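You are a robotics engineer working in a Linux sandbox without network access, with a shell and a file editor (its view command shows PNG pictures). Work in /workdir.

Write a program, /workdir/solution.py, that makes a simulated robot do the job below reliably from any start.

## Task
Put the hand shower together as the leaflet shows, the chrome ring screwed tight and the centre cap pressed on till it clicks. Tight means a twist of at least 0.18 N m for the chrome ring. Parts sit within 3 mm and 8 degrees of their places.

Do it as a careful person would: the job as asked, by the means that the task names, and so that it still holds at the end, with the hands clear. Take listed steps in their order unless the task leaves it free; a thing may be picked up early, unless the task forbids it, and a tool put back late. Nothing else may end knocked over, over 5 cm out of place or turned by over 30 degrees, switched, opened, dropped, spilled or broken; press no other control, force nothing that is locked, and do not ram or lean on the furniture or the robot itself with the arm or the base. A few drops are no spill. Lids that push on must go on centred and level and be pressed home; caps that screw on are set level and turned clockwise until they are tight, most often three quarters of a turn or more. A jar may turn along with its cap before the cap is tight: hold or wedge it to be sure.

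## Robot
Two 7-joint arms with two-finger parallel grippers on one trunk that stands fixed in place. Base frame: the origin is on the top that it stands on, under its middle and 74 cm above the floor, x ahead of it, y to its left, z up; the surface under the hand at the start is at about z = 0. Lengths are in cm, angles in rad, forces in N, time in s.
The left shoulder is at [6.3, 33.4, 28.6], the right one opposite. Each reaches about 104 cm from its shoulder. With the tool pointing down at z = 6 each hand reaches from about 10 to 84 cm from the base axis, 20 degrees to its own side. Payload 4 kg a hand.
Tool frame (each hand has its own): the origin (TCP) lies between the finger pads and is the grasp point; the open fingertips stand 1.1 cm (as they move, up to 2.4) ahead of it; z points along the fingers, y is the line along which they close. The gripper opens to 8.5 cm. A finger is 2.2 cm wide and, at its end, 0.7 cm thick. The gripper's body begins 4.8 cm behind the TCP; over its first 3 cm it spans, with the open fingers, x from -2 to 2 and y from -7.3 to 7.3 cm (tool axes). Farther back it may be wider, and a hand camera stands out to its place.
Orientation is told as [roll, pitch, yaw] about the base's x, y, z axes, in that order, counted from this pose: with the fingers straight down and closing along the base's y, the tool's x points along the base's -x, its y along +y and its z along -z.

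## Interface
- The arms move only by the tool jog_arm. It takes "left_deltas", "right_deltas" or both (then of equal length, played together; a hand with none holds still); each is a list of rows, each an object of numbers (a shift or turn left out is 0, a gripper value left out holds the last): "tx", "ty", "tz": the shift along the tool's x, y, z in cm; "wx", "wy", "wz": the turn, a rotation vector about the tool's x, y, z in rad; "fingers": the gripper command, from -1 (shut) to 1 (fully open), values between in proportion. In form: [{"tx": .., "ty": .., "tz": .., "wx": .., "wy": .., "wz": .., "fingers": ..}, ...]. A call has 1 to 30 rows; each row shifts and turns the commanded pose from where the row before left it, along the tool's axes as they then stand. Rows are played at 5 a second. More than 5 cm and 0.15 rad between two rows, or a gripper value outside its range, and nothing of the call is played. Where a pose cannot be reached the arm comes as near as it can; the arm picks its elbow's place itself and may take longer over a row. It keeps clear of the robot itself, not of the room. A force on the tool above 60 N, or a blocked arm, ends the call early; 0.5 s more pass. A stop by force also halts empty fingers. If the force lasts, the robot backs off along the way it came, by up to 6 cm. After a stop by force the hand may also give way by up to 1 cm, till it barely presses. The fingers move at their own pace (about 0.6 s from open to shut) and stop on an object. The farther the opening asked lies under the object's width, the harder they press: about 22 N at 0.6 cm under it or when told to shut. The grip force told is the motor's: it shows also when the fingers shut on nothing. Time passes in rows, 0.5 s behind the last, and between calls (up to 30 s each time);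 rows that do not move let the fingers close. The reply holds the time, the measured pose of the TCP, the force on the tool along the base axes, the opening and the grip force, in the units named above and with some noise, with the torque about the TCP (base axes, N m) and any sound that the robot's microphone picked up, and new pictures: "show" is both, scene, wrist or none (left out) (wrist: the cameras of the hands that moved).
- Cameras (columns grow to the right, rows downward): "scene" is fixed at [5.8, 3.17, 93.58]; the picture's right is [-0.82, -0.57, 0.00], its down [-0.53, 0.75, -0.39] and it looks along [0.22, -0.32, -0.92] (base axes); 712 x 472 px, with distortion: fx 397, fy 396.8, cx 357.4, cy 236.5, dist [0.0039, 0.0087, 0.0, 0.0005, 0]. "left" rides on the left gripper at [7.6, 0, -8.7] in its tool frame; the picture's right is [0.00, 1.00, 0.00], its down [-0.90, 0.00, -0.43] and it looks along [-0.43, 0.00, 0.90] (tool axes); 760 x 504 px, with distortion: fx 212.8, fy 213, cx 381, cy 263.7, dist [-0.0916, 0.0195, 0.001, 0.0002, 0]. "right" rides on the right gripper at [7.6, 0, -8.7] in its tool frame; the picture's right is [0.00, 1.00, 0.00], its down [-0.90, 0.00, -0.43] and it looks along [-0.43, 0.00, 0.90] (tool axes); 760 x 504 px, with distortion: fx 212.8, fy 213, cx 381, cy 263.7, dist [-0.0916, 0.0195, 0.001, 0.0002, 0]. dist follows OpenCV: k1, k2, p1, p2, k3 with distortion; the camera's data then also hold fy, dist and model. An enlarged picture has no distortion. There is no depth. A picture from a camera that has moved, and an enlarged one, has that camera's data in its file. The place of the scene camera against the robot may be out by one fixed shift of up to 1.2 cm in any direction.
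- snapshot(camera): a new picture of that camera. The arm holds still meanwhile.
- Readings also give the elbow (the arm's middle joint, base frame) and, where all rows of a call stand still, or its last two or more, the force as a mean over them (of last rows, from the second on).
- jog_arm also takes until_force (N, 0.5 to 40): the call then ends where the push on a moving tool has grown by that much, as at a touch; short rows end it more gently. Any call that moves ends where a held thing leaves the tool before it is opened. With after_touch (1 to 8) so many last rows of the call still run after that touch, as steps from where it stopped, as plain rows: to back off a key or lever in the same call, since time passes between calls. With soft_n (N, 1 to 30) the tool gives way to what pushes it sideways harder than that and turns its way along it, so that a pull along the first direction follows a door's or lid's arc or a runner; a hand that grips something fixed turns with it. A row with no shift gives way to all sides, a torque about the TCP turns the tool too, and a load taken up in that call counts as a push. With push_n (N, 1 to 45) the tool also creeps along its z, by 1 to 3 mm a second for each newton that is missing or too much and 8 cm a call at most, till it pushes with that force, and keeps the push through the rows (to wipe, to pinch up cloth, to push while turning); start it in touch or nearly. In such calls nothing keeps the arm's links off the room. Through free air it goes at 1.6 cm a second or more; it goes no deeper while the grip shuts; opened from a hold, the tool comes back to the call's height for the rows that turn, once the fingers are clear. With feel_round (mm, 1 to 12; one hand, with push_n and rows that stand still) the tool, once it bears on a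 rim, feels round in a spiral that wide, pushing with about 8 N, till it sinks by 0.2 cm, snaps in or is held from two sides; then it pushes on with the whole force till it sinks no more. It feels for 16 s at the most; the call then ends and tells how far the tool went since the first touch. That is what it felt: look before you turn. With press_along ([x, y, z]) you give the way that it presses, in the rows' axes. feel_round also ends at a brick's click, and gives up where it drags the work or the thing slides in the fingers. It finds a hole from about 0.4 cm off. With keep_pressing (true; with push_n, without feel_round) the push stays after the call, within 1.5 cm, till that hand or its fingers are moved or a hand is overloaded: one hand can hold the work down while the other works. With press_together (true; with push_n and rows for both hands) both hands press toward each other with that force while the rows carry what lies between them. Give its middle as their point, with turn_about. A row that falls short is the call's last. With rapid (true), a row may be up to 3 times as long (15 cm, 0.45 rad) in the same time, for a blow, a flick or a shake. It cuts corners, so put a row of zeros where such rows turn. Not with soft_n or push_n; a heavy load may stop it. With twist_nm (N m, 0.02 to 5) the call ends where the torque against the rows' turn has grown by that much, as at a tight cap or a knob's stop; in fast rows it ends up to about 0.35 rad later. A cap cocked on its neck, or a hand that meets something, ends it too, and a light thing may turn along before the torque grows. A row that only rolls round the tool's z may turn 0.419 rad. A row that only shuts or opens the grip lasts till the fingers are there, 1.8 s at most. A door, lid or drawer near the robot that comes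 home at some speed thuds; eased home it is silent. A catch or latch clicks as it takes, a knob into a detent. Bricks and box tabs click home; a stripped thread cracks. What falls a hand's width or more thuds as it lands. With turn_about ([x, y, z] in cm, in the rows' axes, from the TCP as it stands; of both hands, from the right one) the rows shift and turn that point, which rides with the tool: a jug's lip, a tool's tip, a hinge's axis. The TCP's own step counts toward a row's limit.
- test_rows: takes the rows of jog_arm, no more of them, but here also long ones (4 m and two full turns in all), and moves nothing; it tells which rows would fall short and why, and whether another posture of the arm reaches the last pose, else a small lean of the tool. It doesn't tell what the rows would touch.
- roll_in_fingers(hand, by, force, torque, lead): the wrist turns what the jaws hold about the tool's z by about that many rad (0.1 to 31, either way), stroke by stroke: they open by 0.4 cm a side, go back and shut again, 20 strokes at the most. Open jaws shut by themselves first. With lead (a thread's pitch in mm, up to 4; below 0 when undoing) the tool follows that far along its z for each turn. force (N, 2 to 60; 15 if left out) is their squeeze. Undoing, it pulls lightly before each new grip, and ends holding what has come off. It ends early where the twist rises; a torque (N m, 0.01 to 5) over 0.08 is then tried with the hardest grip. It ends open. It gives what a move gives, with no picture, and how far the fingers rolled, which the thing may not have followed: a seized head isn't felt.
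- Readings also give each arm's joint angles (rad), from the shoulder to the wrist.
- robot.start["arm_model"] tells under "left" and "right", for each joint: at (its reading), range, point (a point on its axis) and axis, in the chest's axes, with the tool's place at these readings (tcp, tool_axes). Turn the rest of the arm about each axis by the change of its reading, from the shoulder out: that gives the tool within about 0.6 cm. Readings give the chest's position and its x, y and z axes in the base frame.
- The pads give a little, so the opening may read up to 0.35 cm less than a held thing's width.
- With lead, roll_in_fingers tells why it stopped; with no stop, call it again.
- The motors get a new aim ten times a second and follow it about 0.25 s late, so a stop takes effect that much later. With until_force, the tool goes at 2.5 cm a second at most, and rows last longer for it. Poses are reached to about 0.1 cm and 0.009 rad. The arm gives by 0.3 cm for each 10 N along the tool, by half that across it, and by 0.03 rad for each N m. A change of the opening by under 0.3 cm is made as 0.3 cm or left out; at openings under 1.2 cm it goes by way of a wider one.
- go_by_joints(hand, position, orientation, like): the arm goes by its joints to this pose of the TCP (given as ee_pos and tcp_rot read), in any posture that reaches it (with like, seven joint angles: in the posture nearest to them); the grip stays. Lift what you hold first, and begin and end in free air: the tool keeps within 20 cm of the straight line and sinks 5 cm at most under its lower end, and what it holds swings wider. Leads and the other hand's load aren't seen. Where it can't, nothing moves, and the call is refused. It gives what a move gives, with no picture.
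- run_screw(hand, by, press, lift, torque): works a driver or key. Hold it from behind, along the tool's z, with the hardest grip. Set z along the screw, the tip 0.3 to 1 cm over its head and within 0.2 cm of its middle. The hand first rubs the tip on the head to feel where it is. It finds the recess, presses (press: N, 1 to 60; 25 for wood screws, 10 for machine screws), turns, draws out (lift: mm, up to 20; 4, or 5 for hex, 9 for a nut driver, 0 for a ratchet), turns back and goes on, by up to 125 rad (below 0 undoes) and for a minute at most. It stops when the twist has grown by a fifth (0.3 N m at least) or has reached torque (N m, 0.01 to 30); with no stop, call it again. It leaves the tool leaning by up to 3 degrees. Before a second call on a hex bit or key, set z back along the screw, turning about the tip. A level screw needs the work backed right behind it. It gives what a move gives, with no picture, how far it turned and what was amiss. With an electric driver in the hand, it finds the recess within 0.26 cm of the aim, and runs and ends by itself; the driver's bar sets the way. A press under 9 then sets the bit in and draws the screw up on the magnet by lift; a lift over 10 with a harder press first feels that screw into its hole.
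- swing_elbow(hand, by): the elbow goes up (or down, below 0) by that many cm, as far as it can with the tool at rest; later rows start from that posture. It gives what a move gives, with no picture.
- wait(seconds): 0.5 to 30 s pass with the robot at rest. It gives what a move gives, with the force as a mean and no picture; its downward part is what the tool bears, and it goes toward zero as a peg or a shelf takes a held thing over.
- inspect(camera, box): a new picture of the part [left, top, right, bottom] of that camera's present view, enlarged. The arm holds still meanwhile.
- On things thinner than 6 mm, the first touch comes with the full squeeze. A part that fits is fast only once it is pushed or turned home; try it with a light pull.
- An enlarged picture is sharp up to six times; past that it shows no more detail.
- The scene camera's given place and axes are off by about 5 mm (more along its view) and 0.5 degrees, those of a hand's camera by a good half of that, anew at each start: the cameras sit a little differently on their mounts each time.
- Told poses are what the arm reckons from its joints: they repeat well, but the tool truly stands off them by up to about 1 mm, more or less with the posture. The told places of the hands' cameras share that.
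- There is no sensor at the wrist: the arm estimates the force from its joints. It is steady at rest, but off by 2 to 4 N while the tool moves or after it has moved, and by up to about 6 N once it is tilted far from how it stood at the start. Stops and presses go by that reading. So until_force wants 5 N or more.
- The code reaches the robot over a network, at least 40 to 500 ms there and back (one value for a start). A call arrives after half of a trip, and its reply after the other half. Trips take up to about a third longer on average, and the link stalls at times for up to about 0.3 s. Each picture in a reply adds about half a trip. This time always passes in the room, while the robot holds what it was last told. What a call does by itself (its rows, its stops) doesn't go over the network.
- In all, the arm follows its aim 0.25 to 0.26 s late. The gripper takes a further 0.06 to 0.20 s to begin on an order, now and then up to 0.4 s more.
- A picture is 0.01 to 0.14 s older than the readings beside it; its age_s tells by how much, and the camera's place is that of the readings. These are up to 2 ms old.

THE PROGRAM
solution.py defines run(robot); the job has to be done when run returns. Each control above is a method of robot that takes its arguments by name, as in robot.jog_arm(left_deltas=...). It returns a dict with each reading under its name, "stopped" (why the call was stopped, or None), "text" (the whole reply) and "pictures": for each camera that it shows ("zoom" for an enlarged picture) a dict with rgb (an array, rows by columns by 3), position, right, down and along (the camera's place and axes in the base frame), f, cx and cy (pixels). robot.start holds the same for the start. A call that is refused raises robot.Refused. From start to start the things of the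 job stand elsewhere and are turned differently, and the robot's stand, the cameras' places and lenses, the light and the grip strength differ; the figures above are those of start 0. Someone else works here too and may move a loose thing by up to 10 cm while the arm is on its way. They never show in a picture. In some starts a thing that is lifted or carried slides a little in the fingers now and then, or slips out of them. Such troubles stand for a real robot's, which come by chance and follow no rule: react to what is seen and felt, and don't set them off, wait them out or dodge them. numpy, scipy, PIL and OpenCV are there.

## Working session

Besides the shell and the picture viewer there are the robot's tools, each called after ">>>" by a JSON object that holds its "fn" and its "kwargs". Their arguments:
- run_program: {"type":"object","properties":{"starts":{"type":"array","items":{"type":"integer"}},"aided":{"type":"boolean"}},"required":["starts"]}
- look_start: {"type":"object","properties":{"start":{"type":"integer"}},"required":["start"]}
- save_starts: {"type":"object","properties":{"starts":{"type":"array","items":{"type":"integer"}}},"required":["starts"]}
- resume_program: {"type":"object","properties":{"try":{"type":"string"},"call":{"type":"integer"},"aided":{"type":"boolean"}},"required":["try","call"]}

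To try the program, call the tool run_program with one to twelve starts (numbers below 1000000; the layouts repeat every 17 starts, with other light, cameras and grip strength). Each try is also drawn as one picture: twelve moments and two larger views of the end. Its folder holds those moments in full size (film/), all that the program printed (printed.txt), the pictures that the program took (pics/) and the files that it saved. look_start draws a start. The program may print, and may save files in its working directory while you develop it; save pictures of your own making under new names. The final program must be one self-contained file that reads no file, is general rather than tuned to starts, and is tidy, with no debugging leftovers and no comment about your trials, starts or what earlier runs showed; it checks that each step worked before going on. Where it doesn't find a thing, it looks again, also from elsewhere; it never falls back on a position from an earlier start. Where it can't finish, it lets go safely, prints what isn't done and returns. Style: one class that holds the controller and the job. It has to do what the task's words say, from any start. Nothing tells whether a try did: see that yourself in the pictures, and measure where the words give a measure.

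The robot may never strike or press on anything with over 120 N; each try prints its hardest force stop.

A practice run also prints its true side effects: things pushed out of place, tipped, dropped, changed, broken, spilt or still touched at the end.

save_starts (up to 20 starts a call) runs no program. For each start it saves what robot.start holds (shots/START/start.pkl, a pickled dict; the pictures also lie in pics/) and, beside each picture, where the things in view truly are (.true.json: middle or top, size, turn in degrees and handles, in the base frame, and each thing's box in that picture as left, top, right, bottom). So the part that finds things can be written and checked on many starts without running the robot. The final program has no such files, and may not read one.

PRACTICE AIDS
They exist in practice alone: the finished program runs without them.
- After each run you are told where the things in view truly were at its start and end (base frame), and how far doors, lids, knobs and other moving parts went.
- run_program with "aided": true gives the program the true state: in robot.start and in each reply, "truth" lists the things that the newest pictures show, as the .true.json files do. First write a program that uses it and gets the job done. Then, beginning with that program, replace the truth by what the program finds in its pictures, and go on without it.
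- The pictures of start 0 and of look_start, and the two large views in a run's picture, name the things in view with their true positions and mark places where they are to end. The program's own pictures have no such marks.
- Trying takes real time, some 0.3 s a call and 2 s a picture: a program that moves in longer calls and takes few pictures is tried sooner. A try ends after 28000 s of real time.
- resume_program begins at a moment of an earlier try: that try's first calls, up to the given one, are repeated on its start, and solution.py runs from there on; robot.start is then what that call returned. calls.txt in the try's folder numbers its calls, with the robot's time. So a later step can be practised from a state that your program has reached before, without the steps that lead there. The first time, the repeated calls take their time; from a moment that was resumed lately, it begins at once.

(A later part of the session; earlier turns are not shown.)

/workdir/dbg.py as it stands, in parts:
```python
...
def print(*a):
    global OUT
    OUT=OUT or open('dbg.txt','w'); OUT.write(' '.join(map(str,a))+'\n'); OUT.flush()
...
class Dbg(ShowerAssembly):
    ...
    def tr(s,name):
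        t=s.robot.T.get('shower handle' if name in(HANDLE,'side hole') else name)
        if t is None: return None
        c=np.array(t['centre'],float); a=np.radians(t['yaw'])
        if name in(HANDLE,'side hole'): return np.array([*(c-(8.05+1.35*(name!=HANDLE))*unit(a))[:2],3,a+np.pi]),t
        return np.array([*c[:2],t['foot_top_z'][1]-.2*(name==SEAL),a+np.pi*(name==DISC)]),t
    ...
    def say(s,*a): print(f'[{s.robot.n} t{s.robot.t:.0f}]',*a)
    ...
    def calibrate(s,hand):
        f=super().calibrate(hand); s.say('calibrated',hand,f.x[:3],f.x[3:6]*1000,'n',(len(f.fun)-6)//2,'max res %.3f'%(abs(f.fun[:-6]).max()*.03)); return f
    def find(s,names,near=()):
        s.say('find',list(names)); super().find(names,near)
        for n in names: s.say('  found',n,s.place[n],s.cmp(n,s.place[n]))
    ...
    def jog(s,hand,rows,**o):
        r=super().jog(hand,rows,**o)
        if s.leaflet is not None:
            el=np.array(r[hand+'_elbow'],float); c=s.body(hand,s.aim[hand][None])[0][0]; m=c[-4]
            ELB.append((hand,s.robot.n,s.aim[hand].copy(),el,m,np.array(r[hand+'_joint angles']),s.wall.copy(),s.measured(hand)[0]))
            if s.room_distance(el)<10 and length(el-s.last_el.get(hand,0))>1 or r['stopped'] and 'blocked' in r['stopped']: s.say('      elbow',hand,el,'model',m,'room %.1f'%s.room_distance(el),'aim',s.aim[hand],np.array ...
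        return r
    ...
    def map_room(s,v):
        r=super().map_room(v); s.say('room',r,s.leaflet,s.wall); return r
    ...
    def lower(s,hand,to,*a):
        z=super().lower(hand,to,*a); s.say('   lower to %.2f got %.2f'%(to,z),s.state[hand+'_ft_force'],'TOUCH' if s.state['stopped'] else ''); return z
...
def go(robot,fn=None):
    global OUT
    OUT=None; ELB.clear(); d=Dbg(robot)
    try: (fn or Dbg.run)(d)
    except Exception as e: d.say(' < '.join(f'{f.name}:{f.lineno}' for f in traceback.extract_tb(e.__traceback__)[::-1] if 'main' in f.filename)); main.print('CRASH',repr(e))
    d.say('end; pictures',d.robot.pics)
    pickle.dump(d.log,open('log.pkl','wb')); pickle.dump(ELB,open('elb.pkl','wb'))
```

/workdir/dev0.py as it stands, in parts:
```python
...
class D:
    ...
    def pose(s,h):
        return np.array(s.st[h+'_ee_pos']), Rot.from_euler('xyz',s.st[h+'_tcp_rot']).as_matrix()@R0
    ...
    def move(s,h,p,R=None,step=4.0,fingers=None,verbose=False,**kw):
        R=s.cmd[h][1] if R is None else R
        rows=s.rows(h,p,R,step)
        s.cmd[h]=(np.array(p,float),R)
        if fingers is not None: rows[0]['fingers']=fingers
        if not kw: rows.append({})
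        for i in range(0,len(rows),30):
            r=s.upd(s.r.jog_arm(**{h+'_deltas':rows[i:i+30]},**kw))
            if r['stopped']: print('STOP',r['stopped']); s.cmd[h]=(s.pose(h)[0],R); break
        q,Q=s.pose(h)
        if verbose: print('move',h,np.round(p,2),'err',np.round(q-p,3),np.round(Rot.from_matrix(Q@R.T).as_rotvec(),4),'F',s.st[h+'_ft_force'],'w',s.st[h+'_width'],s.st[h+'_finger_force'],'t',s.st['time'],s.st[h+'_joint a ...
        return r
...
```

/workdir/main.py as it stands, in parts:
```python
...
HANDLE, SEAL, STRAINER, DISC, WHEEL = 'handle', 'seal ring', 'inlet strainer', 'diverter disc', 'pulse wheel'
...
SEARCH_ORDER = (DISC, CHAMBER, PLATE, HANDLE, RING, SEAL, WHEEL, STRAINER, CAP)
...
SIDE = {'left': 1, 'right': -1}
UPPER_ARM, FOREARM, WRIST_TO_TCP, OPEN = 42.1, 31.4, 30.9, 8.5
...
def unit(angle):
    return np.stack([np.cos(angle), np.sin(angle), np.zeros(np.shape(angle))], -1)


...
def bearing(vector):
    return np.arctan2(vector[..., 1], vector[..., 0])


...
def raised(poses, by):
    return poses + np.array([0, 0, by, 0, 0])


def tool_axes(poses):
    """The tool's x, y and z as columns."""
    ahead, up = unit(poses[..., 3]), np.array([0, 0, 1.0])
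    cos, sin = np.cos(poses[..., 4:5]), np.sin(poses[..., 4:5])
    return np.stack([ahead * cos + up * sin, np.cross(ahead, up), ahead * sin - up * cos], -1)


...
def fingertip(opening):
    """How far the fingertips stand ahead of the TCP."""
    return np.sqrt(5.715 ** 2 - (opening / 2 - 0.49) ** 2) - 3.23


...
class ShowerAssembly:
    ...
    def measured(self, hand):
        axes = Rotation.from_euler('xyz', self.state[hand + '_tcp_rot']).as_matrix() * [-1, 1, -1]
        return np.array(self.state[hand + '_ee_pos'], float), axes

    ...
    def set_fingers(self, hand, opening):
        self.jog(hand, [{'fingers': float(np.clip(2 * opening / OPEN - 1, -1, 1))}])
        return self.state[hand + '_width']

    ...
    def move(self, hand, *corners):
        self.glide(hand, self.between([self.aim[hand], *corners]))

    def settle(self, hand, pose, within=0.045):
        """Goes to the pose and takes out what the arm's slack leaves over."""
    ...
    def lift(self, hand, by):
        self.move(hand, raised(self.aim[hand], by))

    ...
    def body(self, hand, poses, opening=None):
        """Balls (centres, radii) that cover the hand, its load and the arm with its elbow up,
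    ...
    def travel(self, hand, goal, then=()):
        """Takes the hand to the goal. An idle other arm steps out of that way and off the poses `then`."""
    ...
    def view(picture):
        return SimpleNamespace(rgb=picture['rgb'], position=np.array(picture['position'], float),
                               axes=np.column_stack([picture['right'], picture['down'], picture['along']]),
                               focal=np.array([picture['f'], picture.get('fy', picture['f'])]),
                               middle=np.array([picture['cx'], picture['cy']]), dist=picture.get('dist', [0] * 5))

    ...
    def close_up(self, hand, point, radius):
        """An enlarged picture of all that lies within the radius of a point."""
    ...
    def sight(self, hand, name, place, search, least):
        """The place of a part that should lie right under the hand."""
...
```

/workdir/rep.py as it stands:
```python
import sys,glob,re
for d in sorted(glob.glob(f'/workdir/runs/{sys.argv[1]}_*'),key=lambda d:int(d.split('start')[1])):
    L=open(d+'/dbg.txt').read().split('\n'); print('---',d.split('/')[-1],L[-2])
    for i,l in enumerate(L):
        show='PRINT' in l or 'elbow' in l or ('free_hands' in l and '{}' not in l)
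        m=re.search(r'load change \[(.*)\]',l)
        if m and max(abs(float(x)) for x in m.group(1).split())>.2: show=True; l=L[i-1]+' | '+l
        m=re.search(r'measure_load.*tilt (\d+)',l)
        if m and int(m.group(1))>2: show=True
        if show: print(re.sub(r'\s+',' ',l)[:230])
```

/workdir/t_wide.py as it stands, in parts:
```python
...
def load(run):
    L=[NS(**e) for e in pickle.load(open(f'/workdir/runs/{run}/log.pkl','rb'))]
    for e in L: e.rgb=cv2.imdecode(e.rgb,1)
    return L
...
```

>>> {"fn": "run_program", "kwargs": {"starts": [0,3,4,6,8,9,10,11,12,13,15,16], "aided": true}}

```text
start 0: the program ran to its end; ended at 208 s after 129 calls; force stops 0; side effects: none; picture: runs/030_start0/film.png
truly, at the start (base frame, cm): shower handle middle [20.5, -18.8, 3.4], turned 132.0 degrees; seal ring middle [36.0, 6.0, 1.3], turned -90.0 degrees; inlet strainer middle [44.1, -16.5, 0.8], turned -159.0 degrees; diverter disc middle [21.2, 8.5, 0.5], turned -74.0 degrees; pulse wheel middle [27.8, 5.0, 0.5], turned -76.0 degrees; spray chamber middle [37.0, -26.3, 0.7], turned -40.0 degrees; nozzle plate middle [36.3, -1.9, 1.4], turned -87.0 degrees; chrome ring middle [35.7, -36.3, 1.8], turned -53.0 degrees; centre cap middle [30.8, -53.4, 0.6], turned 124.0 degrees; leaflet middle [58.8, -31.5, 13.3], turned -88.0 degrees
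truly, at the end (base frame, cm): shower handle middle [16.4, -27.1, 3.4], turned 135.0 degrees; seal ring middle [36.0, 6.0, 1.3], turned -90.0 degrees; inlet strainer middle [44.1, -16.5, 0.8], turned -159.0 degrees; diverter disc middle [21.2, 8.5, 0.5], turned -74.0 degrees; pulse wheel middle [27.8, 5.0, 0.5], turned -76.0 degrees; spray chamber middle [37.0, -26.3, 0.7], turned -40.0 degrees; nozzle plate middle [36.3, -1.9, 1.4], turned -87.0 degrees; chrome ring middle [35.7, -36.3, 1.8], turned -53.0 degrees; centre cap middle [30.8, -53.4, 0.6], turned 124.0 degrees; leaflet middle [58.8, -31.5, 13.3], turned -88.0 degrees
Mishap: the fingers missed the handle.
Mishap: the left hand did not get where it was sent (it fell short).
Mishap: the left hand did not get where it was sent (it fell short).
Mishap: the left hand did not get where it was sent (it fell short).
Giving up: too many mishaps in one step. Not done: seal ring, inlet strainer, diverter disc, pulse wheel, spra

start 3: the program ran to its end; ended at 612 s after 386 calls; force stops 0; side effects: none; picture: runs/030_start3/film.png
truly, at the start (base frame, cm): shower handle middle [18.8, -14.8, 3.4], turned 86.0 degrees; seal ring middle [21.2, 15.6, 1.3], turned -45.0 degrees; inlet strainer middle [37.0, 7.3, 0.8], turned -176.0 degrees; diverter disc middle [9.5, 20.7, 0.5], turned -116.0 degrees; pulse wheel middle [34.2, 26.4, 0.5], turned -62.0 degrees; spray chamber middle [46.4, -17.3, 0.7], turned 147.0 degrees; nozzle plate middle [26.9, 9.9, 1.4], turned -45.0 degrees; chrome ring middle [60.0, -28.6, 1.8], turned 90.0 degrees; centre cap middle [39.9, -20.0, 0.6], turned 173.0 degrees; leaflet middle [59.4, 10.5, 13.3], turned -46.0 degrees
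truly, at the end (base frame, cm): shower handle middle [24.7, -7.3, 3.4], turned 148.0 degrees; seal ring middle [31.5, -11.7, 2.2], turned -74.0 degrees; diverter disc middle [31.5, -11.6, 3.5], turned 153.0 degrees; pulse wheel middle [31.5, -11.6, 4.5], turned -61.0 degrees; spray chamber middle [31.5, -11.6, 4.7], turned 155.0 degrees; nozzle plate middle [31.5, -11.6, 5.5], turned -27.0 degrees; chrome ring middle [31.5, -11.6, 4.2], turned 79.0 degrees; centre cap middle [31.5, -11.6, 6.5], turned 170.0 degrees; leaflet middle [59.4, 10.5, 13.3], turned -46.0 degrees
Mishap: the spray chamber left the view of the right camera.

start 4: the program ran to its end; ended at 263 s after 274 calls; force stops 0; side effects: shower seal on the floor; picture: runs/030_start4/film.png
truly, at the start (base frame, cm): shower handle middle [19.7, -12.6, 3.4], turned 85.0 degrees; seal ring middle [36.0, 6.0, 1.3], turned -90.0 degrees; inlet strainer middle [25.9, -22.3, 0.8], turned 88.0 degrees; diverter disc middle [23.6, 17.0, 0.5], turned -7.0 degrees; pulse wheel middle [35.4, 14.4, 0.5], turned 147.0 degrees; spray chamber middle [17.8, -52.5, 0.7], turned 71.0 degrees; nozzle plate middle [36.0, -2.0, 1.4], turned -90.0 degrees; chrome ring middle [31.5, -54.7, 1.8], turned -126.0 degrees; centre cap middle [29.1, -36.8, 0.6], turned 161.0 degrees; leaflet middle [56.1, -25.6, 13.3], turned -97.0 degrees
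truly, at the end (base frame, cm): shower handle middle [25.0, -12.0, 3.4], turned 151.0 degrees; seal ring middle [22.4, 120.6, -71.1], turned 89.0 degrees; inlet strainer middle [25.9, -22.3, 0.8], turned 88.0 degrees; diverter disc middle [23.6, 17.0, 0.5], turned -7.0 degrees; pulse wheel middle [35.4, 14.4, 0.5], turned 147.0 degrees; spray chamber middle [17.8, -52.5, 0.7], turned 71.0 degrees; nozzle plate middle [36.0, -2.0, 1.4], turned -90.0 degrees; chrome ring middle [31.5, -54.7, 1.8], turned -126.0 degrees; centre cap middle [29.1, -36.8, 0.6], turned 161.0 degrees; leaflet middle [56.1, -25.6, 13.3], turned -97.0 degrees
Mishap: the seal ring slipped out of the fingers.
Mishap: not found: seal ring.
Mishap: not found: seal ring.
Mishap: the left hand did not get where it was sent (it fell short).
Giving up: too many mishaps in one step. Not done: seal ring, inlet strainer, diverter disc, pulse wheel, spra

start 6: the program ran to its end; ended at 190 s after 156 calls; force stops 0; side effects: none; picture: runs/030_start6/film.png
truly, at the start (base frame, cm): shower handle middle [57.6, -1.2, 3.4], turned -168.0 degrees; seal ring middle [19.4, 10.3, 1.3], turned -2.0 degrees; inlet strainer middle [54.2, -19.3, 0.8], turned 145.0 degrees; diverter disc middle [27.8, -7.9, 0.5], turned 174.0 degrees; pulse wheel middle [43.0, -3.2, 0.5], turned 83.0 degrees; spray chamber middle [68.0, 11.4, 0.7], turned -106.0 degrees; nozzle plate middle [27.0, 11.0, 1.4], turned 0.0 degrees; chrome ring middle [83.4, 2.1, 1.8], turned -40.0 degrees; centre cap middle [38.9, -0.2, 0.6], turned 13.0 degrees; leaflet middle [54.8, 28.6, 13.3], turned -3.0 degrees
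truly, at the end (base frame, cm): shower handle middle [57.6, -1.2, 3.4], turned -169.0 degrees; seal ring middle [65.5, 0.4, 2.2], turned -6.0 degrees; inlet strainer middle [66.8, 0.7, 3.1], turned 137.0 degrees; diverter disc middle [27.8, -7.9, 0.5], turned 174.0 degrees; pulse wheel middle [43.0, -3.2, 0.5], turned 83.0 degrees; spray chamber middle [68.0, 11.4, 0.7], turned -106.0 degrees; nozzle plate middle [27.0, 11.0, 1.4], turned 0.0 degrees; chrome ring middle [83.4, 2.1, 1.8], turned -40.0 degrees; centre cap middle [38.9, -0.2, 0.6], turned 13.0 degrees; leaflet middle [54.8, 28.6, 13.3], turned -3.0 degrees
Mishap: the inlet strainer is no longer where it was seen.
Mishap: the left hand did not get where it was sent (stopped in row 1 (left hand): the arm was blocked (upper 
Mishap: the left hand did not get where it was sent (it fell short).
Mishap: the left hand did not get where it was sent (it fell short).
Mishap: the left hand did not get where it was sent (it fell short).
Giving up: too many mishaps in one step. Not done: diverter disc, pulse wheel, spray chamber, nozzle plate, ch

start 8: the program ran to its end; ended at 52 s after 57 calls; force stops 0; side effects: none; picture: runs/030_start8/film.png
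truly, at the start (base frame, cm): shower handle middle [16.5, -17.7, 3.4], turned -126.0 degrees; seal ring middle [17.7, 19.1, 1.3], turned -45.0 degrees; inlet strainer middle [28.7, -17.0, 0.8], turned 32.0 degrees; diverter disc middle [27.8, 27.8, 0.5], turned 41.0 degrees; pulse wheel middle [38.4, -0.2, 0.5], turned 129.0 degrees; spray chamber middle [46.4, -21.8, 0.7], turned -72.0 degrees; nozzle plate middle [22.7, 12.8, 1.4], turned -46.0 degrees; chrome ring middle [39.2, -12.1, 1.8], turned 127.0 degrees; centre cap middle [28.7, -31.1, 0.6], turned 149.0 degrees; leaflet middle [56.1, 8.1, 13.3], turned -45.0 degrees
truly, at the end (base frame, cm): shower handle middle [16.5, -17.7, 3.4], turned -126.0 degrees; seal ring middle [17.7, 19.1, 1.3], turned -45.0 degrees; inlet strainer middle [28.7, -17.0, 0.8], turned 32.0 degrees; diverter disc middle [27.8, 27.8, 0.5], turned 41.0 degrees; pulse wheel middle [38.4, -0.2, 0.5], turned 129.0 degrees; spray chamber middle [46.4, -21.8, 0.7], turned -72.0 degrees; nozzle plate middle [22.7, 12.8, 1.4], turned -46.0 degrees; chrome ring middle [39.2, -12.1, 1.8], turned 127.0 degrees; centre cap middle [28.7, -31.1, 0.6], turned 149.0 degrees
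Mishap: the left hand did not get where it was sent (it fell short).
Mishap: the left hand did not get where it was sent (it fell short).
Mishap: the left hand did not get where it was sent (it fell short).
Mishap: the left hand did not get where it was sent (it fell short).
Giving up: too many mishaps in one step. Not done: seal ring, inlet strainer, diverter disc, pulse wheel, spra

start 9: the program ran to its end; ended at 521 s after 327 calls; force stops 0; side effects: none; picture: runs/030_start9/film.png
truly, at the start (base frame, cm): shower handle middle [24.7, -8.4, 3.4], turned -34.0 degrees; seal ring middle [14.1, 22.6, 1.3], turned -45.0 degrees; inlet strainer middle [36.1, -16.9, 0.8], turned 101.0 degrees; diverter disc middle [30.9, 11.7, 0.5], turned 79.0 degrees; pulse wheel middle [11.9, 13.3, 0.5], turned 86.0 degrees; spray chamber middle [44.5, -4.1, 0.7], turned -74.0 degrees; nozzle plate middle [20.1, 17.2, 1.4], turned -36.0 degrees; chrome ring middle [35.5, 1.0, 1.8], turned -46.0 degrees; centre cap middle [43.6, -21.8, 0.6], turned 145.0 degrees; leaflet middle [49.7, 20.1, 13.3], turned -50.0 degrees
truly, at the end (base frame, cm): shower handle middle [24.8, -8.6, 3.4], turned -38.0 degrees; seal ring middle [18.5, -3.6, 2.2], turned -50.0 degrees; inlet strainer middle [17.4, -2.8, 3.1], turned 81.0 degrees; diverter disc middle [18.5, -3.6, 3.5], turned -36.0 degrees; pulse wheel middle [18.5, -3.6, 4.5], turned 101.0 degrees; spray chamber middle [18.5, -3.6, 4.7], turned -34.0 degrees; nozzle plate middle [18.5, -3.6, 5.5], turned -34.0 degrees; chrome ring middle [18.5, -3.6, 4.2], turned -47.0 degrees; centre cap middle [18.5, -3.6, 6.5], turned 155.0 degrees; leaflet middle [49.7, 20.1, 13.3], turned -50.0 degrees

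start 10: the program ran to its end; ended at 577 s after 426 calls; force stops 0; side effects: none; picture: runs/030_start10/film.png
truly, at the start (base frame, cm): shower handle middle [27.8, -27.2, 3.4], turned 158.0 degrees; seal ring middle [17.7, 19.0, 1.3], turned -47.0 degrees; inlet strainer middle [8.4, 3.0, 0.8], turned 144.0 degrees; diverter disc middle [19.6, 2.7, 0.5], turned 115.0 degrees; pulse wheel middle [44.1, -2.0, 0.5], turned -90.0 degrees; spray chamber middle [31.8, -6.7, 0.7], turned 10.0 degrees; nozzle plate middle [23.3, 13.4, 1.4], turned -45.0 degrees; chrome ring middle [55.8, -16.7, 1.8], turned 27.0 degrees; centre cap middle [50.7, -31.1, 0.6], turned 29.0 degrees; leaflet middle [56.0, 15.5, 13.3], turned -47.0 degrees
truly, at the end (base frame, cm): shower handle middle [27.8, -26.2, 3.4], turned 152.0 degrees; seal ring middle [35.0, -29.9, 2.2], turned -79.0 degrees; diverter disc middle [35.0, -29.9, 3.5], turned 151.0 degrees; pulse wheel middle [35.0, -29.9, 4.5], turned -119.0 degrees; spray chamber middle [35.0, -29.9, 4.7], turned -29.0 degrees; nozzle plate middle [35.0, -29.9, 5.5], turned -29.0 degrees; chrome ring middle [35.0, -29.9, 4.2], turned 42.0 degrees; centre cap middle [35.0, -29.9, 6.5], turned 36.0 degrees; leaflet middle [56.0, 15.5, 13.3], turned -47.0 degrees
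Mishap: the seal ring slipped out of the fingers.
Mishap: the fingers missed the seal ring.
Mishap: the inlet strainer stops 0.6 cm above its seat.
Mishap: the spray chamber slipped out of the fingers.

start 11: the program ran to its end; ended at 190 s after 143 calls; force stops 0; side effects: none; picture: runs/030_start11/film.png
truly, at the start (base frame, cm): shower handle middle [31.2, -25.2, 3.4], turned 6.0 degrees; seal ring middle [36.7, 10.5, 1.3], turned -92.0 degrees; inlet strainer middle [18.4, -5.3, 0.8], turned 170.0 degrees; diverter disc middle [19.7, 13.9, 0.5], turned 23.0 degrees; pulse wheel middle [12.1, -7.0, 0.5], turned -104.0 degrees; spray chamber middle [14.9, -15.2, 0.7], turned -154.0 degrees; nozzle plate middle [36.0, 3.0, 1.4], turned -90.0 degrees; chrome ring middle [30.3, -49.7, 1.8], turned -150.0 degrees; centre cap middle [23.5, -32.9, 0.6], turned -22.0 degrees; leaflet middle [56.1, -15.8, 13.3], turned -88.0 degrees
truly, at the end (base frame, cm): shower handle middle [31.2, -25.2, 3.4], turned 6.0 degrees; seal ring middle [36.7, 10.5, 1.3], turned -92.0 degrees; inlet strainer middle [18.4, -5.3, 0.8], turned 170.0 degrees; diverter disc middle [15.2, 16.4, 0.5], turned 26.0 degrees; pulse wheel middle [12.1, -7.0, 0.5], turned -104.0 degrees; spray chamber middle [14.9, -15.2, 0.7], turned -154.0 degrees; nozzle plate middle [36.0, 3.0, 1.4], turned -90.0 degrees; chrome ring middle [30.3, -49.7, 1.8], turned -150.0 degrees; centre cap middle [23.5, -32.9, 0.6], turned -22.0 degrees; leaflet middle [56.1, -15.8, 13.3], turned -88.0 degrees
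Mishap: the diverter disc left the view of the right camera.
Mishap: the left hand did not get where it was sent (it fell short).
Mishap: the left hand did not get where it was sent (it fell short).
Mishap: the left hand did not get where it was sent (it fell short).
Mishap: the left hand did not get where it was sent (it fell short).
Giving up: too many mishaps in one step. Not done: seal ring, inlet strainer, diverter disc, pulse wheel, spra

start 12: the program ran to its end; ended at 638 s after 415 calls; force stops 0; side effects: none; picture: runs/030_start12/film.png
truly, at the start (base frame, cm): shower handle middle [37.5, 4.0, 3.4], turned -40.0 degrees; seal ring middle [80.7, -10.9, 1.3], turned 180.0 degrees; inlet strainer middle [72.8, -16.9, 0.8], turned -24.0 degrees; diverter disc middle [75.4, 14.6, 0.5], turned 22.0 degrees; pulse wheel middle [53.6, 14.2, 0.5], turned 20.0 degrees; spray chamber middle [54.7, -3.5, 0.7], turned 165.0 degrees; nozzle plate middle [73.0, -11.0, 1.4], turned 180.0 degrees; chrome ring middle [51.0, -11.6, 1.8], turned 70.0 degrees; centre cap middle [30.3, -11.8, 0.6], turned -174.0 degrees; leaflet middle [62.3, -30.9, 13.3], turned 178.0 degrees
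truly, at the end (base frame, cm): shower handle middle [37.0, 3.3, 3.4], turned -41.0 degrees; diverter disc middle [30.9, 8.6, 3.5], turned -38.0 degrees; pulse wheel middle [30.9, 8.6, 4.5], turned 8.0 degrees; spray chamber middle [30.8, 8.6, 4.7], turned 140.0 degrees; nozzle plate middle [30.9, 8.6, 5.5], turned 140.0 degrees; chrome ring middle [30.9, 8.6, 4.2], turned 66.0 degrees; centre cap middle [30.9, 8.6, 6.5], turned 176.0 degrees; leaflet middle [62.3, -30.9, 13.3], turned 178.0 degrees

start 13: the program ran to its end; ended at 692 s after 409 calls; force stops 0; side effects: none; picture: runs/030_start13/film.png
truly, at the start (base frame, cm): shower handle middle [32.7, 10.8, 3.4], turned -117.0 degrees; seal ring middle [79.7, -10.9, 1.3], turned 180.0 degrees; inlet strainer middle [57.5, -0.5, 0.8], turned 127.0 degrees; diverter disc middle [72.4, 9.5, 0.5], turned -131.0 degrees; pulse wheel middle [81.6, -0.3, 0.5], turned -172.0 degrees; spray chamber middle [56.5, -11.4, 0.7], turned -104.0 degrees; nozzle plate middle [73.0, -11.0, 1.4], turned 180.0 degrees; chrome ring middle [48.8, 5.2, 1.8], turned 110.0 degrees; centre cap middle [21.0, -2.1, 0.6], turned 99.0 degrees; leaflet middle [66.8, -31.0, 13.3], turned -165.0 degrees
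truly, at the end (base frame, cm): shower handle middle [32.8, 10.9, 3.4], turned -113.0 degrees; seal ring middle [35.9, 18.3, 2.2], turned 164.0 degrees; diverter disc middle [36.0, 18.3, 3.5], turned -107.0 degrees; pulse wheel middle [36.0, 18.3, 4.5], turned 102.0 degrees; spray chamber middle [36.0, 18.3, 4.7], turned -104.0 degrees; nozzle plate middle [36.0, 18.3, 5.5], turned -122.0 degrees; chrome ring middle [36.0, 18.3, 4.2], turned 103.0 degrees; centre cap middle [36.0, 18.3, 6.5], turned 105.0 degrees; leaflet middle [66.8, -31.0, 13.3], turned -165.0 degrees
Mishap: the seal ring has not gone down over the neck.
Mishap: the pulse wheel is no longer where it was seen.

start 15: the program ran to its end; ended at 690 s after 380 calls; force stops 0; side effects: none; picture: runs/030_start15/film.png
truly, at the start (base frame, cm): shower handle middle [50.7, 10.0, 3.4], turned -79.0 degrees; seal ring middle [19.0, 11.0, 1.3], turned 0.0 degrees; inlet strainer middle [43.1, 11.0, 0.8], turned -29.0 degrees; diverter disc middle [37.2, 11.0, 0.5], turned 117.0 degrees; pulse wheel middle [29.1, -7.9, 0.5], turned -144.0 degrees; spray chamber middle [60.6, 9.9, 0.7], turned -33.0 degrees; nozzle plate middle [27.0, 11.0, 1.4], turned 0.0 degrees; chrome ring middle [69.7, 12.9, 1.8], turned -46.0 degrees; centre cap middle [80.1, -11.4, 0.6], turned 46.0 degrees; leaflet middle [43.7, 33.3, 13.3], turned 0.0 degrees
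truly, at the end (base frame, cm): shower handle middle [50.3, 9.9, 3.4], turned -77.0 degrees; seal ring middle [48.4, 17.7, 2.2], turned 16.0 degrees; diverter disc middle [48.4, 17.7, 3.5], turned -77.0 degrees; pulse wheel middle [48.5, 17.8, 4.5], turned -85.0 degrees; spray chamber middle [48.4, 17.7, 4.7], turned -87.0 degrees; nozzle plate middle [48.4, 17.7, 5.5], turned -81.0 degrees; chrome ring middle [48.4, 17.7, 4.2], turned -58.0 degrees; centre cap middle [48.4, 17.7, 6.5], turned -14.0 degrees; leaflet middle [43.7, 33.3, 13.3], turned 0.0 degrees

start 16: the program ran to its end; ended at 161 s after 129 calls; force stops 0; side effects: none; picture: runs/030_start16/film.png
truly, at the start (base frame, cm): shower handle middle [16.3, -30.7, 3.4], turned 89.0 degrees; seal ring middle [31.0, 1.0, 1.3], turned -90.0 degrees; inlet strainer middle [24.1, -29.0, 0.8], turned -119.0 degrees; diverter disc middle [12.2, -12.6, 0.5], turned -130.0 degrees; pulse wheel middle [42.9, -1.7, 0.5], turned 5.0 degrees; spray chamber middle [32.9, -21.4, 0.7], turned -163.0 degrees; nozzle plate middle [29.9, -7.0, 1.4], turned -95.0 degrees; chrome ring middle [23.5, -51.0, 1.8], turned -32.0 degrees; centre cap middle [27.0, -24.9, 0.6], turned -13.0 degrees; leaflet middle [52.5, -28.8, 13.3], turned -99.0 degrees
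truly, at the end (base frame, cm): shower handle middle [16.3, -30.7, 3.4], turned 89.0 degrees; seal ring middle [31.0, 1.0, 1.3], turned -90.0 degrees; inlet strainer middle [24.1, -29.0, 0.8], turned -119.0 degrees; diverter disc middle [12.2, -12.6, 0.5], turned -130.0 degrees; pulse wheel middle [42.9, -1.7, 0.5], turned 5.0 degrees; spray chamber middle [32.9, -21.4, 0.7], turned -163.0 degrees; nozzle plate middle [29.9, -7.0, 1.4], turned -95.0 degrees; chrome ring middle [23.5, -51.0, 1.8], turned -32.0 degrees; centre cap middle [27.0, -24.9, 0.6], turned -13.0 degrees; leaflet middle [52.5, -28.8, 13.3], turned -99.0 degrees
Mishap: the left hand did not get where it was sent (it fell short).
Mishap: the left hand did not get where it was sent (it fell short).
Mishap: the left hand did not get where it was sent (it fell short).
Mishap: the left hand did not get where it was sent (it fell short).
Mishap: the left hand did not get where it was sent (it fell short).
Giving up: too many mishaps in one step. Not done: seal ring, inlet strainer, diverter disc, pulse wheel, spra
CRASH RuntimeError('the left hand did not get where it was sent (it fell short)')
```

```bash
cd /workdir; python rep.py 030 | cut -c1-250; python - <<'EOF'
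import pickle,numpy as np
np.set_printoptions(precision=2,suppress=True,linewidth=200)
for k in (0,4,6,8,11,16):
    E=pickle.load(open(f'/workdir/runs/030_start{k}/elb.pkl','rb'))
    bad=[i for i,e in enumerate(E) if np.linalg.norm(e[2][:3]-e[7])>1.0]
    print(k)
    for i in bad[:2]:
        pre=[e for e in E[:i] if e[0]==E[i][0]][-1]; oth=[e for e in E[:i] if e[0]!=E[i][0]][-1]
        for h,n,aim,el,m,q,w,p in (pre,E[i],oth): print('  ',h,n,aim,'at',p,'el',el,m.round(0),q)
EOF
```

```text
--- 030_start0 [129 t208] end; pictures 63
PRINT Mishap: the fingers missed the handle. take:839 < pick_up:847 < arrange_handle:1016 < insist:1071
PRINT Mishap: the left hand did not get where it was sent (it fell short). glide:192 < cross:347 < travel:338 < take:825 < pick_up:847 < arrange_handle:1016 < insist:1071
PRINT Mishap: the left hand did not get where it was sent (it fell short). glide:192 < cross:347 < travel:338 < take:825 < pick_up:847 < arrange_handle:1016 < insist:1071
PRINT Mishap: the left hand did not get where it was sent (it fell short). glide:192 < cross:347 < travel:338 < take:825 < pick_up:847 < arrange_handle:1016 < insist:1071
PRINT Giving up: too many mishaps in one step. Not done: seal ring, inlet strainer, diverter disc, pulse wheel, spray chamber, nozzle plate, chrome ring, centre cap. insist:1074 < run:1082
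--- 030_start3 [386 t612] end; pictures 96
PRINT Mishap: the spray chamber left the view of the right camera. calibrate:710 < insist:1071
--- 030_start4 [274 t263] end; pictures 173
PRINT Mishap: the seal ring slipped out of the fingers. check_load:859 < follow:178 < glide:185 < cross:347 < travel:338 < approach_head:905 < put_on:926 < bring:1031 < fit:1036 < insist:1071
[105 t128] free_hands {'seal ring': ([18.3, 16.0, 2.9], 75, 92.0)}
PRINT Mishap: not found: seal ring. find:625 < insist:1070
[170 t180] free_hands {'seal ring': ([22.4, 120.6, -71.1], 90, 89.0)}
PRINT Mishap: not found: seal ring. find:625 < insist:1070
[233 t229] free_hands {'seal ring': ([22.4, 120.6, -71.1], 90, 89.0)}
PRINT Mishap: the left hand did not get where it was sent (it fell short). glide:192 < cross:347 < travel:338 < overlook:610 < find:623 < insist:1070
PRINT Giving up: too many mishaps in one step. Not done: seal ring, inlet strainer, diverter disc, pulse wheel, spray chamber, nozzle plate, chrome ring, centre cap. insist:1074 < run:1084
[272 t262] free_hands {'seal ring': ([22.4, 120.6, -71.1], 90, 89.0)}
--- 030_start6 [156 t190] end; pictures 51
[84 t107] measure_load seal ring [0.65] [65.58 0.36 7.54 -0.06] moved 0.05 err [ 0.08 -0.04 -0.06 0. ] tilt 5
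PRINT Mishap: the inlet strainer is no longer where it was seen. sight:818 < take:833 < pick_up:847 < bring:1030 < fit:1036 < insist:1071
[138 t172] elbow left [10.11 43.29 69.18] model [17.52 11.27 62.75] room 5.0 aim [27.76 -7.99 9.26 -0.89 0. ] [ 1.86 -0.28 1.31 1.88 0.3 1.35 -1.77]
PRINT Mishap: the left hand did not get where it was sent (stopped in row 1 (left hand): the arm was blocked (upper arm on something outside); the commanded pose is now the measured one). glide:192 < cross:347 < travel:338 < take:
[144 t178] elbow left [ 9.99 39.09 70. ] model [ 6.8 32.66 70.67] room 9.2 aim [33.94 21.57 28.52 0.89 0. ] [ 2.01 -0.19 1.47 1.94 0.19 1.22 -1.5 ]
PRINT Mishap: the left hand did not get where it was sent (it fell short). glide:192 < cross:347 < travel:338 < take:825 < pick_up:847 < bring:1030 < fit:1036 < insist:1071
PRINT Mishap: the left hand did not get where it was sent (it fell short). glide:192 < cross:347 < travel:338 < take:825 < pick_up:847 < bring:1030 < fit:1036 < insist:1071
PRINT Mishap: the left hand did not get where it was sent (it fell short). glide:192 < cross:347 < travel:338 < take:825 < pick_up:847 < bring:1030 < fit:1036 < insist:1071
PRINT Giving up: too many mishaps in one step. Not done: diverter disc, pulse wheel, spray chamber, nozzle plate, chrome ring, centre cap. insist:1074 < run:1084
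--- 030_start8 [57 t52] end; pictures 29
PRINT Mishap: the left hand did not get where it was sent (it fell short). glide:192 < cross:347 < park:368 < travel:337 < calibrate:697 < insist:1071
PRINT Mishap: the left hand did not get where it was sent (it fell short). glide:192 < cross:347 < park:368 < travel:337 < calibrate:697 < insist:1071
PRINT Mishap: the left hand did not get where it was sent (it fell short). glide:192 < cross:347 < park:368 < travel:337 < calibrate:697 < insist:1071
PRINT Mishap: the left hand did not get where it was sent (it fell short). glide:192 < cross:347 < park:368 < travel:337 < calibrate:697 < insist:1071
PRINT Giving up: too many mishaps in one step. Not done: seal ring, inlet strainer, diverter disc, pulse wheel, spray chamber, nozzle plate, chrome ring, centre cap. insist:1074 < run:1081
--- 030_start9 [327 t521] end; pictures 82
--- 030_start10 [426 t577] end; pictures 99
PRINT Mishap: the seal ring slipped out of the fingers. check_load:859 < follow:178 < glide:185 < cross:347 < travel:338 < approach_head:905 < put_on:926 < bring:1031 < fit:1036 < insist:1071
[79 t82] free_hands {'seal ring': ([22.9, 2.2, 0.8], 12, -94.0)}
PRINT Mishap: the fingers missed the seal ring. take:839 < pick_up:847 < bring:1030 < fit:1036 < insist:1071
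[97 t104] free_hands {'seal ring': ([22.9, 2.2, 0.8], 12, -94.0)}
[119 t127] measure_load seal ring [0.52] [ 35.46 -30.26 7.55 -5.88] moved 0.01 err [-0.04 0.04 -0.75 0. ] tilt 7
PRINT Mishap: the inlet strainer stops 0.6 cm above its seat. put_on:938 < bring:1031 < fit:1036 < insist:1071
PRINT Mishap: the spray chamber slipped out of the fingers. check_load:859 < follow:178 < glide:185 < move:195 < lift:226 < pick_up:853 < bring:1030 < fit:1036 < insist:1071
--- 030_start11 [143 t190] end; pictures 74
PRINT Mishap: the diverter disc left the view of the right camera. calibrate:710 < insist:1071
PRINT Mishap: the left hand did not get where it was sent (it fell short). glide:192 < cross:347 < travel:338 < take:825 < pick_up:847 < arrange_handle:1016 < insist:1071
PRINT Mishap: the left hand did not get where it was sent (it fell short). glide:192 < cross:347 < travel:338 < take:825 < pick_up:847 < arrange_handle:1016 < insist:1071
PRINT Mishap: the left hand did not get where it was sent (it fell short). glide:192 < cross:347 < travel:338 < take:825 < pick_up:847 < arrange_handle:1016 < insist:1071
PRINT Mishap: the left hand did not get where it was sent (it fell short). glide:192 < cross:347 < travel:338 < take:825 < pick_up:847 < arrange_handle:1016 < insist:1071
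PRINT Giving up: too many mishaps in one step. Not done: seal ring, inlet strainer, diverter disc, pulse wheel, spray chamber, nozzle plate, chrome ring, centre cap. insist:1074 < run:1082
--- 030_start12 [415 t638] end; pictures 91
--- 030_start13 [409 t692] end; pictures 94
[100 t139] measure_load seal ring [0.46] [35.53 17.62 7.52 0.06] moved 0.82 err [-0.07 0.32 -0.68 0. ] tilt 15
[100 t139] measure_load seal ring [0.46] [35.53 17.62 7.52 0.06] moved 0.82 err [-0.07 0.32 -0.68 0. ] tilt 15 | [100 t139] load change [-0.77 -0.2 -0.14 0. 0. ]
PRINT Mishap: the seal ring has not gone down over the neck. press_seal:960 < fit:1042 < insist:1071
PRINT Mishap: the pulse wheel is no longer where it was seen. sight:818 < take:833 < pick_up:847 < bring:1030 < fit:1036 < insist:1071
--- 030_start15 [380 t690] end; pictures 89
--- 030_start16 [129 t161] end; pictures 77
PRINT Mishap: the left hand did not get where it was sent (it fell short). glide:192 < cross:347 < survey:674 < insist:1071
PRINT Mishap: the left hand did not get where it was sent (it fell short). glide:192 < move:195 < take:831 < pick_up:847 < arrange_handle:1016 < insist:1071
PRINT Mishap: the left hand did not get where it was sent (it fell short). glide:192 < move:195 < lift:226 < back_off:223 < free_hands:1057 < insist:1069
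PRINT Mishap: the left hand did not get where it was sent (it fell short). glide:192 < move:195 < lift:226 < back_off:223 < free_hands:1057 < insist:1069
PRINT Mishap: the left hand did not get where it was sent (it fell short). glide:192 < move:195 < lift:226 < back_off:223 < free_hands:1057 < insist:1069
PRINT Giving up: too many mishaps in one step. Not done: seal ring, inlet strainer, diverter disc, pulse wheel, spray chamber, nozzle plate, chrome ring, centre cap. insist:1074 < run:1082
[129 t161] glide:192 < move:195 < lift:226 < back_off:223 < free_hands:1057 < run:1088
PRINT CRASH RuntimeError('the left hand did not get where it was sent (it fell short)') glide:192 < move:195 < lift:226 < back_off:223 < free_hands:1057 < run:1088
0
   left 96 [35.66 37.47 34.   -1.35  0.  ] at [35.68 37.48 33.97] el [ 4.68 35.7  70.59] [ 5. 33. 71.] [ 0.86 -0.08  0.95  1.8   0.07  1.39  1.43]
   left 105 [ 16.98 -27.39   9.84  -0.81   0.  ] at [ 17.27 -26.27  10.22] el [ 7.01  0.09 54.79] [12.  0. 55.] [ 1.56  0.89  0.37  1.17 -0.31  1.13 -0.36]
   right 104 [  2.84 -72.88  22.    -0.15  -0.  ] at [  3.   -72.88  21.94] el [-23.   -55.49  49.28] [  5. -46.  69.] [-2.45  1.07 -1.79  1.76  1.04  1.67  0.46]
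   left 113 [ 22.19 -28.7   29.34  -1.57   0.  ] at [ 22.13 -28.73  29.24] el [13.4   0.98 54.81] [14.  1. 55.] [ 1.36  0.89  0.2   0.51 -0.15  1.75  0.31]
   left 115 [ 16.8  -27.62   9.84  -0.78   0.  ] at [ 17.27 -26.31   9.78] el [ 7.39  0.09 54.68] [12.  0. 54.] [ 1.55  0.9   0.35  1.18 -0.3   1.11 -0.28]
   right 109 [  2.84 -72.88  22.    -0.15  -0.  ] at [  3.02 -72.85  21.96] el [-23.02 -55.41  49.3 ] [  5. -46.  69.] [-2.45  1.07 -1.79  1.76  1.04  1.67  0.46]
4
   left 104 [37.8   7.91 10.58 -0.79  0.  ] at [37.87  7.94 10.65] el [16.61 13.01 64.1 ] [22. 20. 65.] [ 1.11  0.56  0.64  1.95 -0.47  0.78  0.59]
   left 105 [ 26.65 -10.57  11.52  -0.79   0.  ] at [28.83 -6.88 11.46] el [ 9.19  7.69 62.11] [16. 11. 63.] [ 1.47  0.64  0.65  1.76 -0.47  0.91  0.17]
   right 81 [ 35.67 -37.48  34.     1.35  -0.  ] at [ 35.72 -37.47  33.93] el [ 12.89 -58.7   61.19] [  5. -33.  71.] [-1.26  0.7  -1.96  1.75  0.64  1.68  0.62]
   left 267 [43.95  3.66 29.32 -1.05  0.  ] at [44.04  3.71 29.42] el [37.9  34.39 56.12] [20. 22. 67.] [ 3.06 -0.87  1.56  1.39  0.89  1.69 -0.31]
   left 272 [16.39  2.15 29.32 -0.52  0.  ] at [19.49  2.19 29.51] el [19.81 33.01 68.4 ] [ 7. 30. 71.] [ 3.06 -0.35  1.59  1.84  0.37  1.3  -0.99]
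   right 256 [ 53.78 -33.95  29.45   0.     0.  ] at [ 53.74 -33.97  29.44] el [ 31.  -54.8  54.5] [ 23. -33.  67.] [ 2.39 -0.92  1.49  1.4   0.94  1.75 -0.73]
6
   left 136 [34.94 25.77 31.25  1.15  0.  ] at [34.78 25.73 31.14] el [ 6.21 34.89 70.59] [ 6. 33. 71.] [ 1.22 -0.05  0.95  1.88  0.05  1.3  -1.44]
   left 138 [27.76 -7.99  9.26 -0.89  0.  ] at [34.82 25.79 31.27] el [10.11 43.29 69.18] [18. 11. 63.] [ 1.86 -0.28  1.31  1.88  0.3   1.35 -1.77]
   right 133 [57.99 -1.25 11.66  0.2   0.  ] at [57.87 -1.21 11.67] el [27.   -2.62 48.72] [ 34. -16.  56.] [-2.22 -1.06 -2.11  1.1  -0.86  1.39  0.17]
   left 144 [33.94 21.57 28.52  0.89  0.  ] at [33.89 21.56 28.47] el [ 9.99 39.09 70.  ] [ 7. 33. 71.] [ 2.01 -0.19  1.47  1.94  0.19  1.22 -1.5 ]
   left 146 [27.76 -7.99  9.26 -0.89  0.  ] at [30.87  6.65 18.83] el [26.91 34.01 65.1 ] [18. 11. 63.] [ 3.03 -0.53  1.9   1.99  0.59  1.04 -1.4 ]
   right 142 [57.88 -1.22 18.69  0.2   0.  ] at [57.94 -1.27 18.72] el [26.71 -4.2  51.21] [ 32. -17.  58.] [-2.23 -0.99 -2.07  0.99 -0.82  1.54  0.12]
8
   left 45 [ 46.54 -21.39   8.5    0.87   0.  ] at [ 46.55 -21.29   8.47] el [23.89 -0.72 46.4 ] [28.  3. 48.] [ 1.1   1.13  0.56  0.75 -0.51  1.36 -1.59]
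   left 46 [ 3.63 62.91 34.    1.65  0.  ] at [18.06 33.99 25.28] el [-11.71  33.11  66.81] [ 6. 32. 71.] [-0.03 -0.43  0.04  2.35  0.01  1.22 -1.33]
   right 40 [ 33.63 -44.68  34.    -1.9   -0.  ] at [ 33.61 -44.76  34.02] el [  2.5  -41.79  69.6 ] [  5. -33.  71.] [ 1.09 -0.24  1.25  1.8   0.23  1.41 -1.78]
   left 47 [18.06 33.99 25.28  1.39  0.  ] at [18.11 33.99 25.29] el [-11.5   33.09  66.81] [-11.  32.  67.] [-0.02 -0.43  0.04  2.35  0.02  1.22 -1.33]
   left 49 [ 3.63 62.91 34.    1.65  0.  ] at [18.11 33.99 25.28] el [-11.51  33.1   66.79] [ 6. 32. 71.] [-0.02 -0.43  0.04  2.35  0.02  1.22 -1.33]
   right 48 [ 33.63 -44.68  34.    -1.9   -0.  ] at [ 33.63 -44.73  34.02] el [  2.5  -41.79  69.6 ] [  5. -33.  71.] [ 1.09 -0.24  1.25  1.8   0.23  1.41 -1.78]
11
   left 89 [ 2.84 72.88 22.    1.65  0.  ] at [ 2.65 72.77 21.88] el [-23.8   56.78  46.5 ] [ 5. 46. 69.] [ 0.65 -1.15  1.24  1.82  1.07  1.76 -1.1 ]
   left 113 [ 30.68 -25.33  21.88   0.1    0.  ] at [34.05  3.28 21.91] el [36.09 34.3  58.  ] [19.  3. 56.] [ 3.06 -0.81  1.61  1.79  0.83  1.39 -2.05]
   right 112 [ 33.63 -44.67  34.    -0.4   -0.  ] at [ 33.6  -44.68  34.08] el [  2.69 -50.08  66.9 ] [  5. -33.  71.] [-1.69  0.44 -1.78  1.75  0.43  1.5  -0.55]
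   left 113 [ 30.68 -25.33  21.88   0.1    0.  ] at [34.05  3.28 21.91] el [36.09 34.3  58.  ] [19.  3. 56.] [ 3.06 -0.81  1.61  1.79  0.83  1.39 -2.05]
   left 114 [ 30.68 -25.33   9.84   0.1    0.  ] at [34.13  3.44 19.92] el [38.3  34.51 55.49] [19.  1. 53.] [ 3.06 -0.89  1.57  1.83  0.91  1.4  -2.12]
   right 112 [ 33.63 -44.67  34.    -0.4   -0.  ] at [ 33.6  -44.68  34.08] el [  2.69 -50.08  66.9 ] [  5. -33.  71.] [-1.69  0.44 -1.78  1.75  0.43  1.5  -0.55]
16Traceback (most recent call last):
  File "<stdin>", line 8, in <module>
IndexError: list index out of range
```

```bash
cd /workdir && grep -n "take left handle\|take right handle\|took\|parked" runs/030_start16/dbg.txt | head; grep -B3 -A1 "no longer" runs/030_start{6,13}/dbg.txt | cut -c1-170;  python - <<'EOF'
import pickle,numpy as np
np.set_printoptions(precision=2,suppress=True,linewidth=200)
E=pickle.load(open(f'/workdir/runs/030_start16/elb.pkl','rb'))
for h,n,aim,el,m,q,w,p in E[-14:-6]: print('  ',h,n,aim,'at',p,'el',el,m.round(0),q)
EOF
cat > solution.py <<'EOF'
import sys; sys.path.insert(0,'/workdir')
from dbg import *
def canon(s,hand,pose):
    c=s.body(hand,pose[None])[0][0]; el,wr=c[-4],c[-8]; up=(el-s.shoulder[hand])/UPPER_ARM; fo=(wr-el)/FOREARM; az=bearing(wr-s.shoulder[hand]); sd=SIDE[hand]
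    return [-sd*az,np.arcsin(up@unit(az)),0,np.arccos(up@fo),0,np.arccos(fo@tool_axes(pose)[:,2]),-sd*(pose[3]-az)]
def fix(s,hand):
    q=np.array(s.state[hand+'_joint angles']); like=canon(s,hand,s.aim[hand]); t=s.robot.t
    try:
        r=s.robot.go_by_joints(hand=hand,position=s.state[hand+'_ee_pos'],orientation=s.state[hand+'_tcp_rot'],like=[float(x) for x in like]); s.state.update(r)
        s.say('fix',hand,q,'like',np.array(like),'got',np.array(r[hand+'_joint angles']),'dt %.1f'%(s.robot.t-t),s.measured(hand)[0]-s.aim[hand][:3],r['text'][:300])
    except s.robot.Refused as e: s.say('refused',q,np.array(like),e)
def exp(s):
    s.map_room([s.view(p) for p in s.robot.start['pictures'].values()]); s.find(SEARCH_ORDER)
    h='left'
    s.travel(h,np.array([40,10,20,-2.5,0])); fix(s,h)
    s.move(h,np.array([40,10,20,1.5,0])); fix(s,h)
    s.move(h,np.array([30,5,9,-2,0])); fix(s,h)
    s.move(h,np.array([36,30,34,0,0]),np.array([36,30,34,-2.5,0]),np.array([10,63,34,1,0]),np.array([36,30,34,2,0])); fix(s,h)
    s.move(h,np.array([40,10,20,1,0.6])); fix(s,h)
    s.calibrate(h)
    p=s.place[SEAL]; pose=np.array([p[0],p[1],1.1+fingertip(5.7)-.3,-1.57,0])
    s.travel(h,raised(pose,7)); s.set_fingers(h,7.2); p=s.sight(h,SEAL,p,1.4,.6); pose[:2]=p[:2]
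    s.move(h,raised(pose,7),raised(pose,1.2)); s.lower(h,pose[2]); s.settle(h,pose)
    for w in (6.0,5.6,5.25,4.9):
        s.set_fingers(h,w); s.say('fingers',w,s.state[h+'_width'],s.state[h+'_finger_force']); s.close_up(h,p,4.5)
        s.lift(h,2); s.close_up(h,p+[0,0,1,0],5); s.say(s.tr(SEAL)); s.move(h,pose)
    s.set_fingers(h,7); s.lift(h,5)
def run(robot): go(robot,exp)
EOF
```

```text
69:[113 t131] take left handle [11.5   0.   -0.16  0.    0.  ]
70:[114 t140]  parked right [  2.85 -72.87  22.    -0.15  -0.  ]
runs/030_start6/dbg.txt-[97 t123] take right inlet strainer [0.   0.   1.68 0.26 0.  ]
runs/030_start6/dbg.txt-[100 t127]    sight inlet strainer [0.98] [ 54.1  -19.38   1.65   0.  ] moved 0.39 err [-0.1  -0.08 -0.05  0.  ] tilt 0
runs/030_start6/dbg.txt-[102 t129]    sight inlet strainer [0.1] None [ 54.1  -19.38   1.65   0.  ] 
runs/030_start6/dbg.txt:PRINT Mishap: the inlet strainer is no longer where it was seen. sight:818 < take:833 < pick_up:847 < bring:1030 < fit:1036 < insist:1071
runs/030_start6/dbg.txt-[102 t129] free_hands {}
--
runs/030_start13/dbg.txt-[198 t324] take left pulse wheel [0.   0.   1.61 0.39 0.  ]
runs/030_start13/dbg.txt-[201 t328]    sight pulse wheel [0.84] [44.09 -7.93  0.9   4.71] moved 0.12 err [0.09 0.07 0.   0.  ] tilt 0
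runs/030_start13/dbg.txt-[203 t330]    sight pulse wheel [0.84] None [44.09 -7.93  0.9   4.71] 
runs/030_start13/dbg.txt:PRINT Mishap: the pulse wheel is no longer where it was seen. sight:818 < take:833 < pick_up:847 < bring:1030 < fit:1036 < insist:1071
runs/030_start13/dbg.txt-[203 t330] free_hands {}
   left 116 [ 16.61 -26.46   9.75  -1.55   0.  ] at [ 16.62 -26.45   9.8 ] el [12.89  1.22 55.21] [12.  1. 55.] [ 1.37  0.89 -0.04  1.16  0.04  1.09  0.13]
   left 117 [ 16.75 -27.29   6.04  -1.62   0.  ] at [ 16.61 -26.45   9.8 ] el [12.91  1.09 55.2 ] [12. -1. 53.] [ 1.37  0.89 -0.04  1.16  0.04  1.09  0.13]
   left 118 [ 16.61 -26.45   9.8   -1.55   0.  ] at [ 16.62 -26.45   9.8 ] el [12.91  1.2  55.19] [12.  1. 55.] [ 1.37  0.89 -0.04  1.16  0.04  1.09  0.14]
   left 119 [ 16.61 -26.45  12.8   -1.55   0.  ] at [ 16.62 -26.46   9.8 ] el [12.91  1.2  55.19] [12.  2. 56.] [ 1.37  0.89 -0.04  1.16  0.04  1.09  0.14]
   left 120 [ 16.62 -26.46  13.8   -1.55   0.  ] at [ 16.62 -26.45   9.8 ] el [12.91  1.2  55.19] [12.  2. 57.] [ 1.37  0.89 -0.04  1.16  0.04  1.09  0.14]
   left 121 [ 16.62 -26.45   9.8   -1.55   0.  ] at [ 16.62 -26.45   9.79] el [12.91  1.2  55.19] [12.  1. 55.] [ 1.37  0.89 -0.04  1.16  0.04  1.09  0.14]
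   left 122 [ 16.62 -26.45  12.8   -1.55   0.  ] at [ 16.62 -26.46   9.79] el [12.91  1.2  55.19] [12.  2. 56.] [ 1.37  0.89 -0.04  1.16  0.04  1.09  0.14]
   left 123 [ 16.62 -26.46  13.79  -1.55   0.  ] at [ 16.62 -26.45   9.79] el [12.91  1.2  55.19] [12.  2. 57.] [ 1.37  0.89 -0.04  1.16  0.04  1.09  0.14]
```

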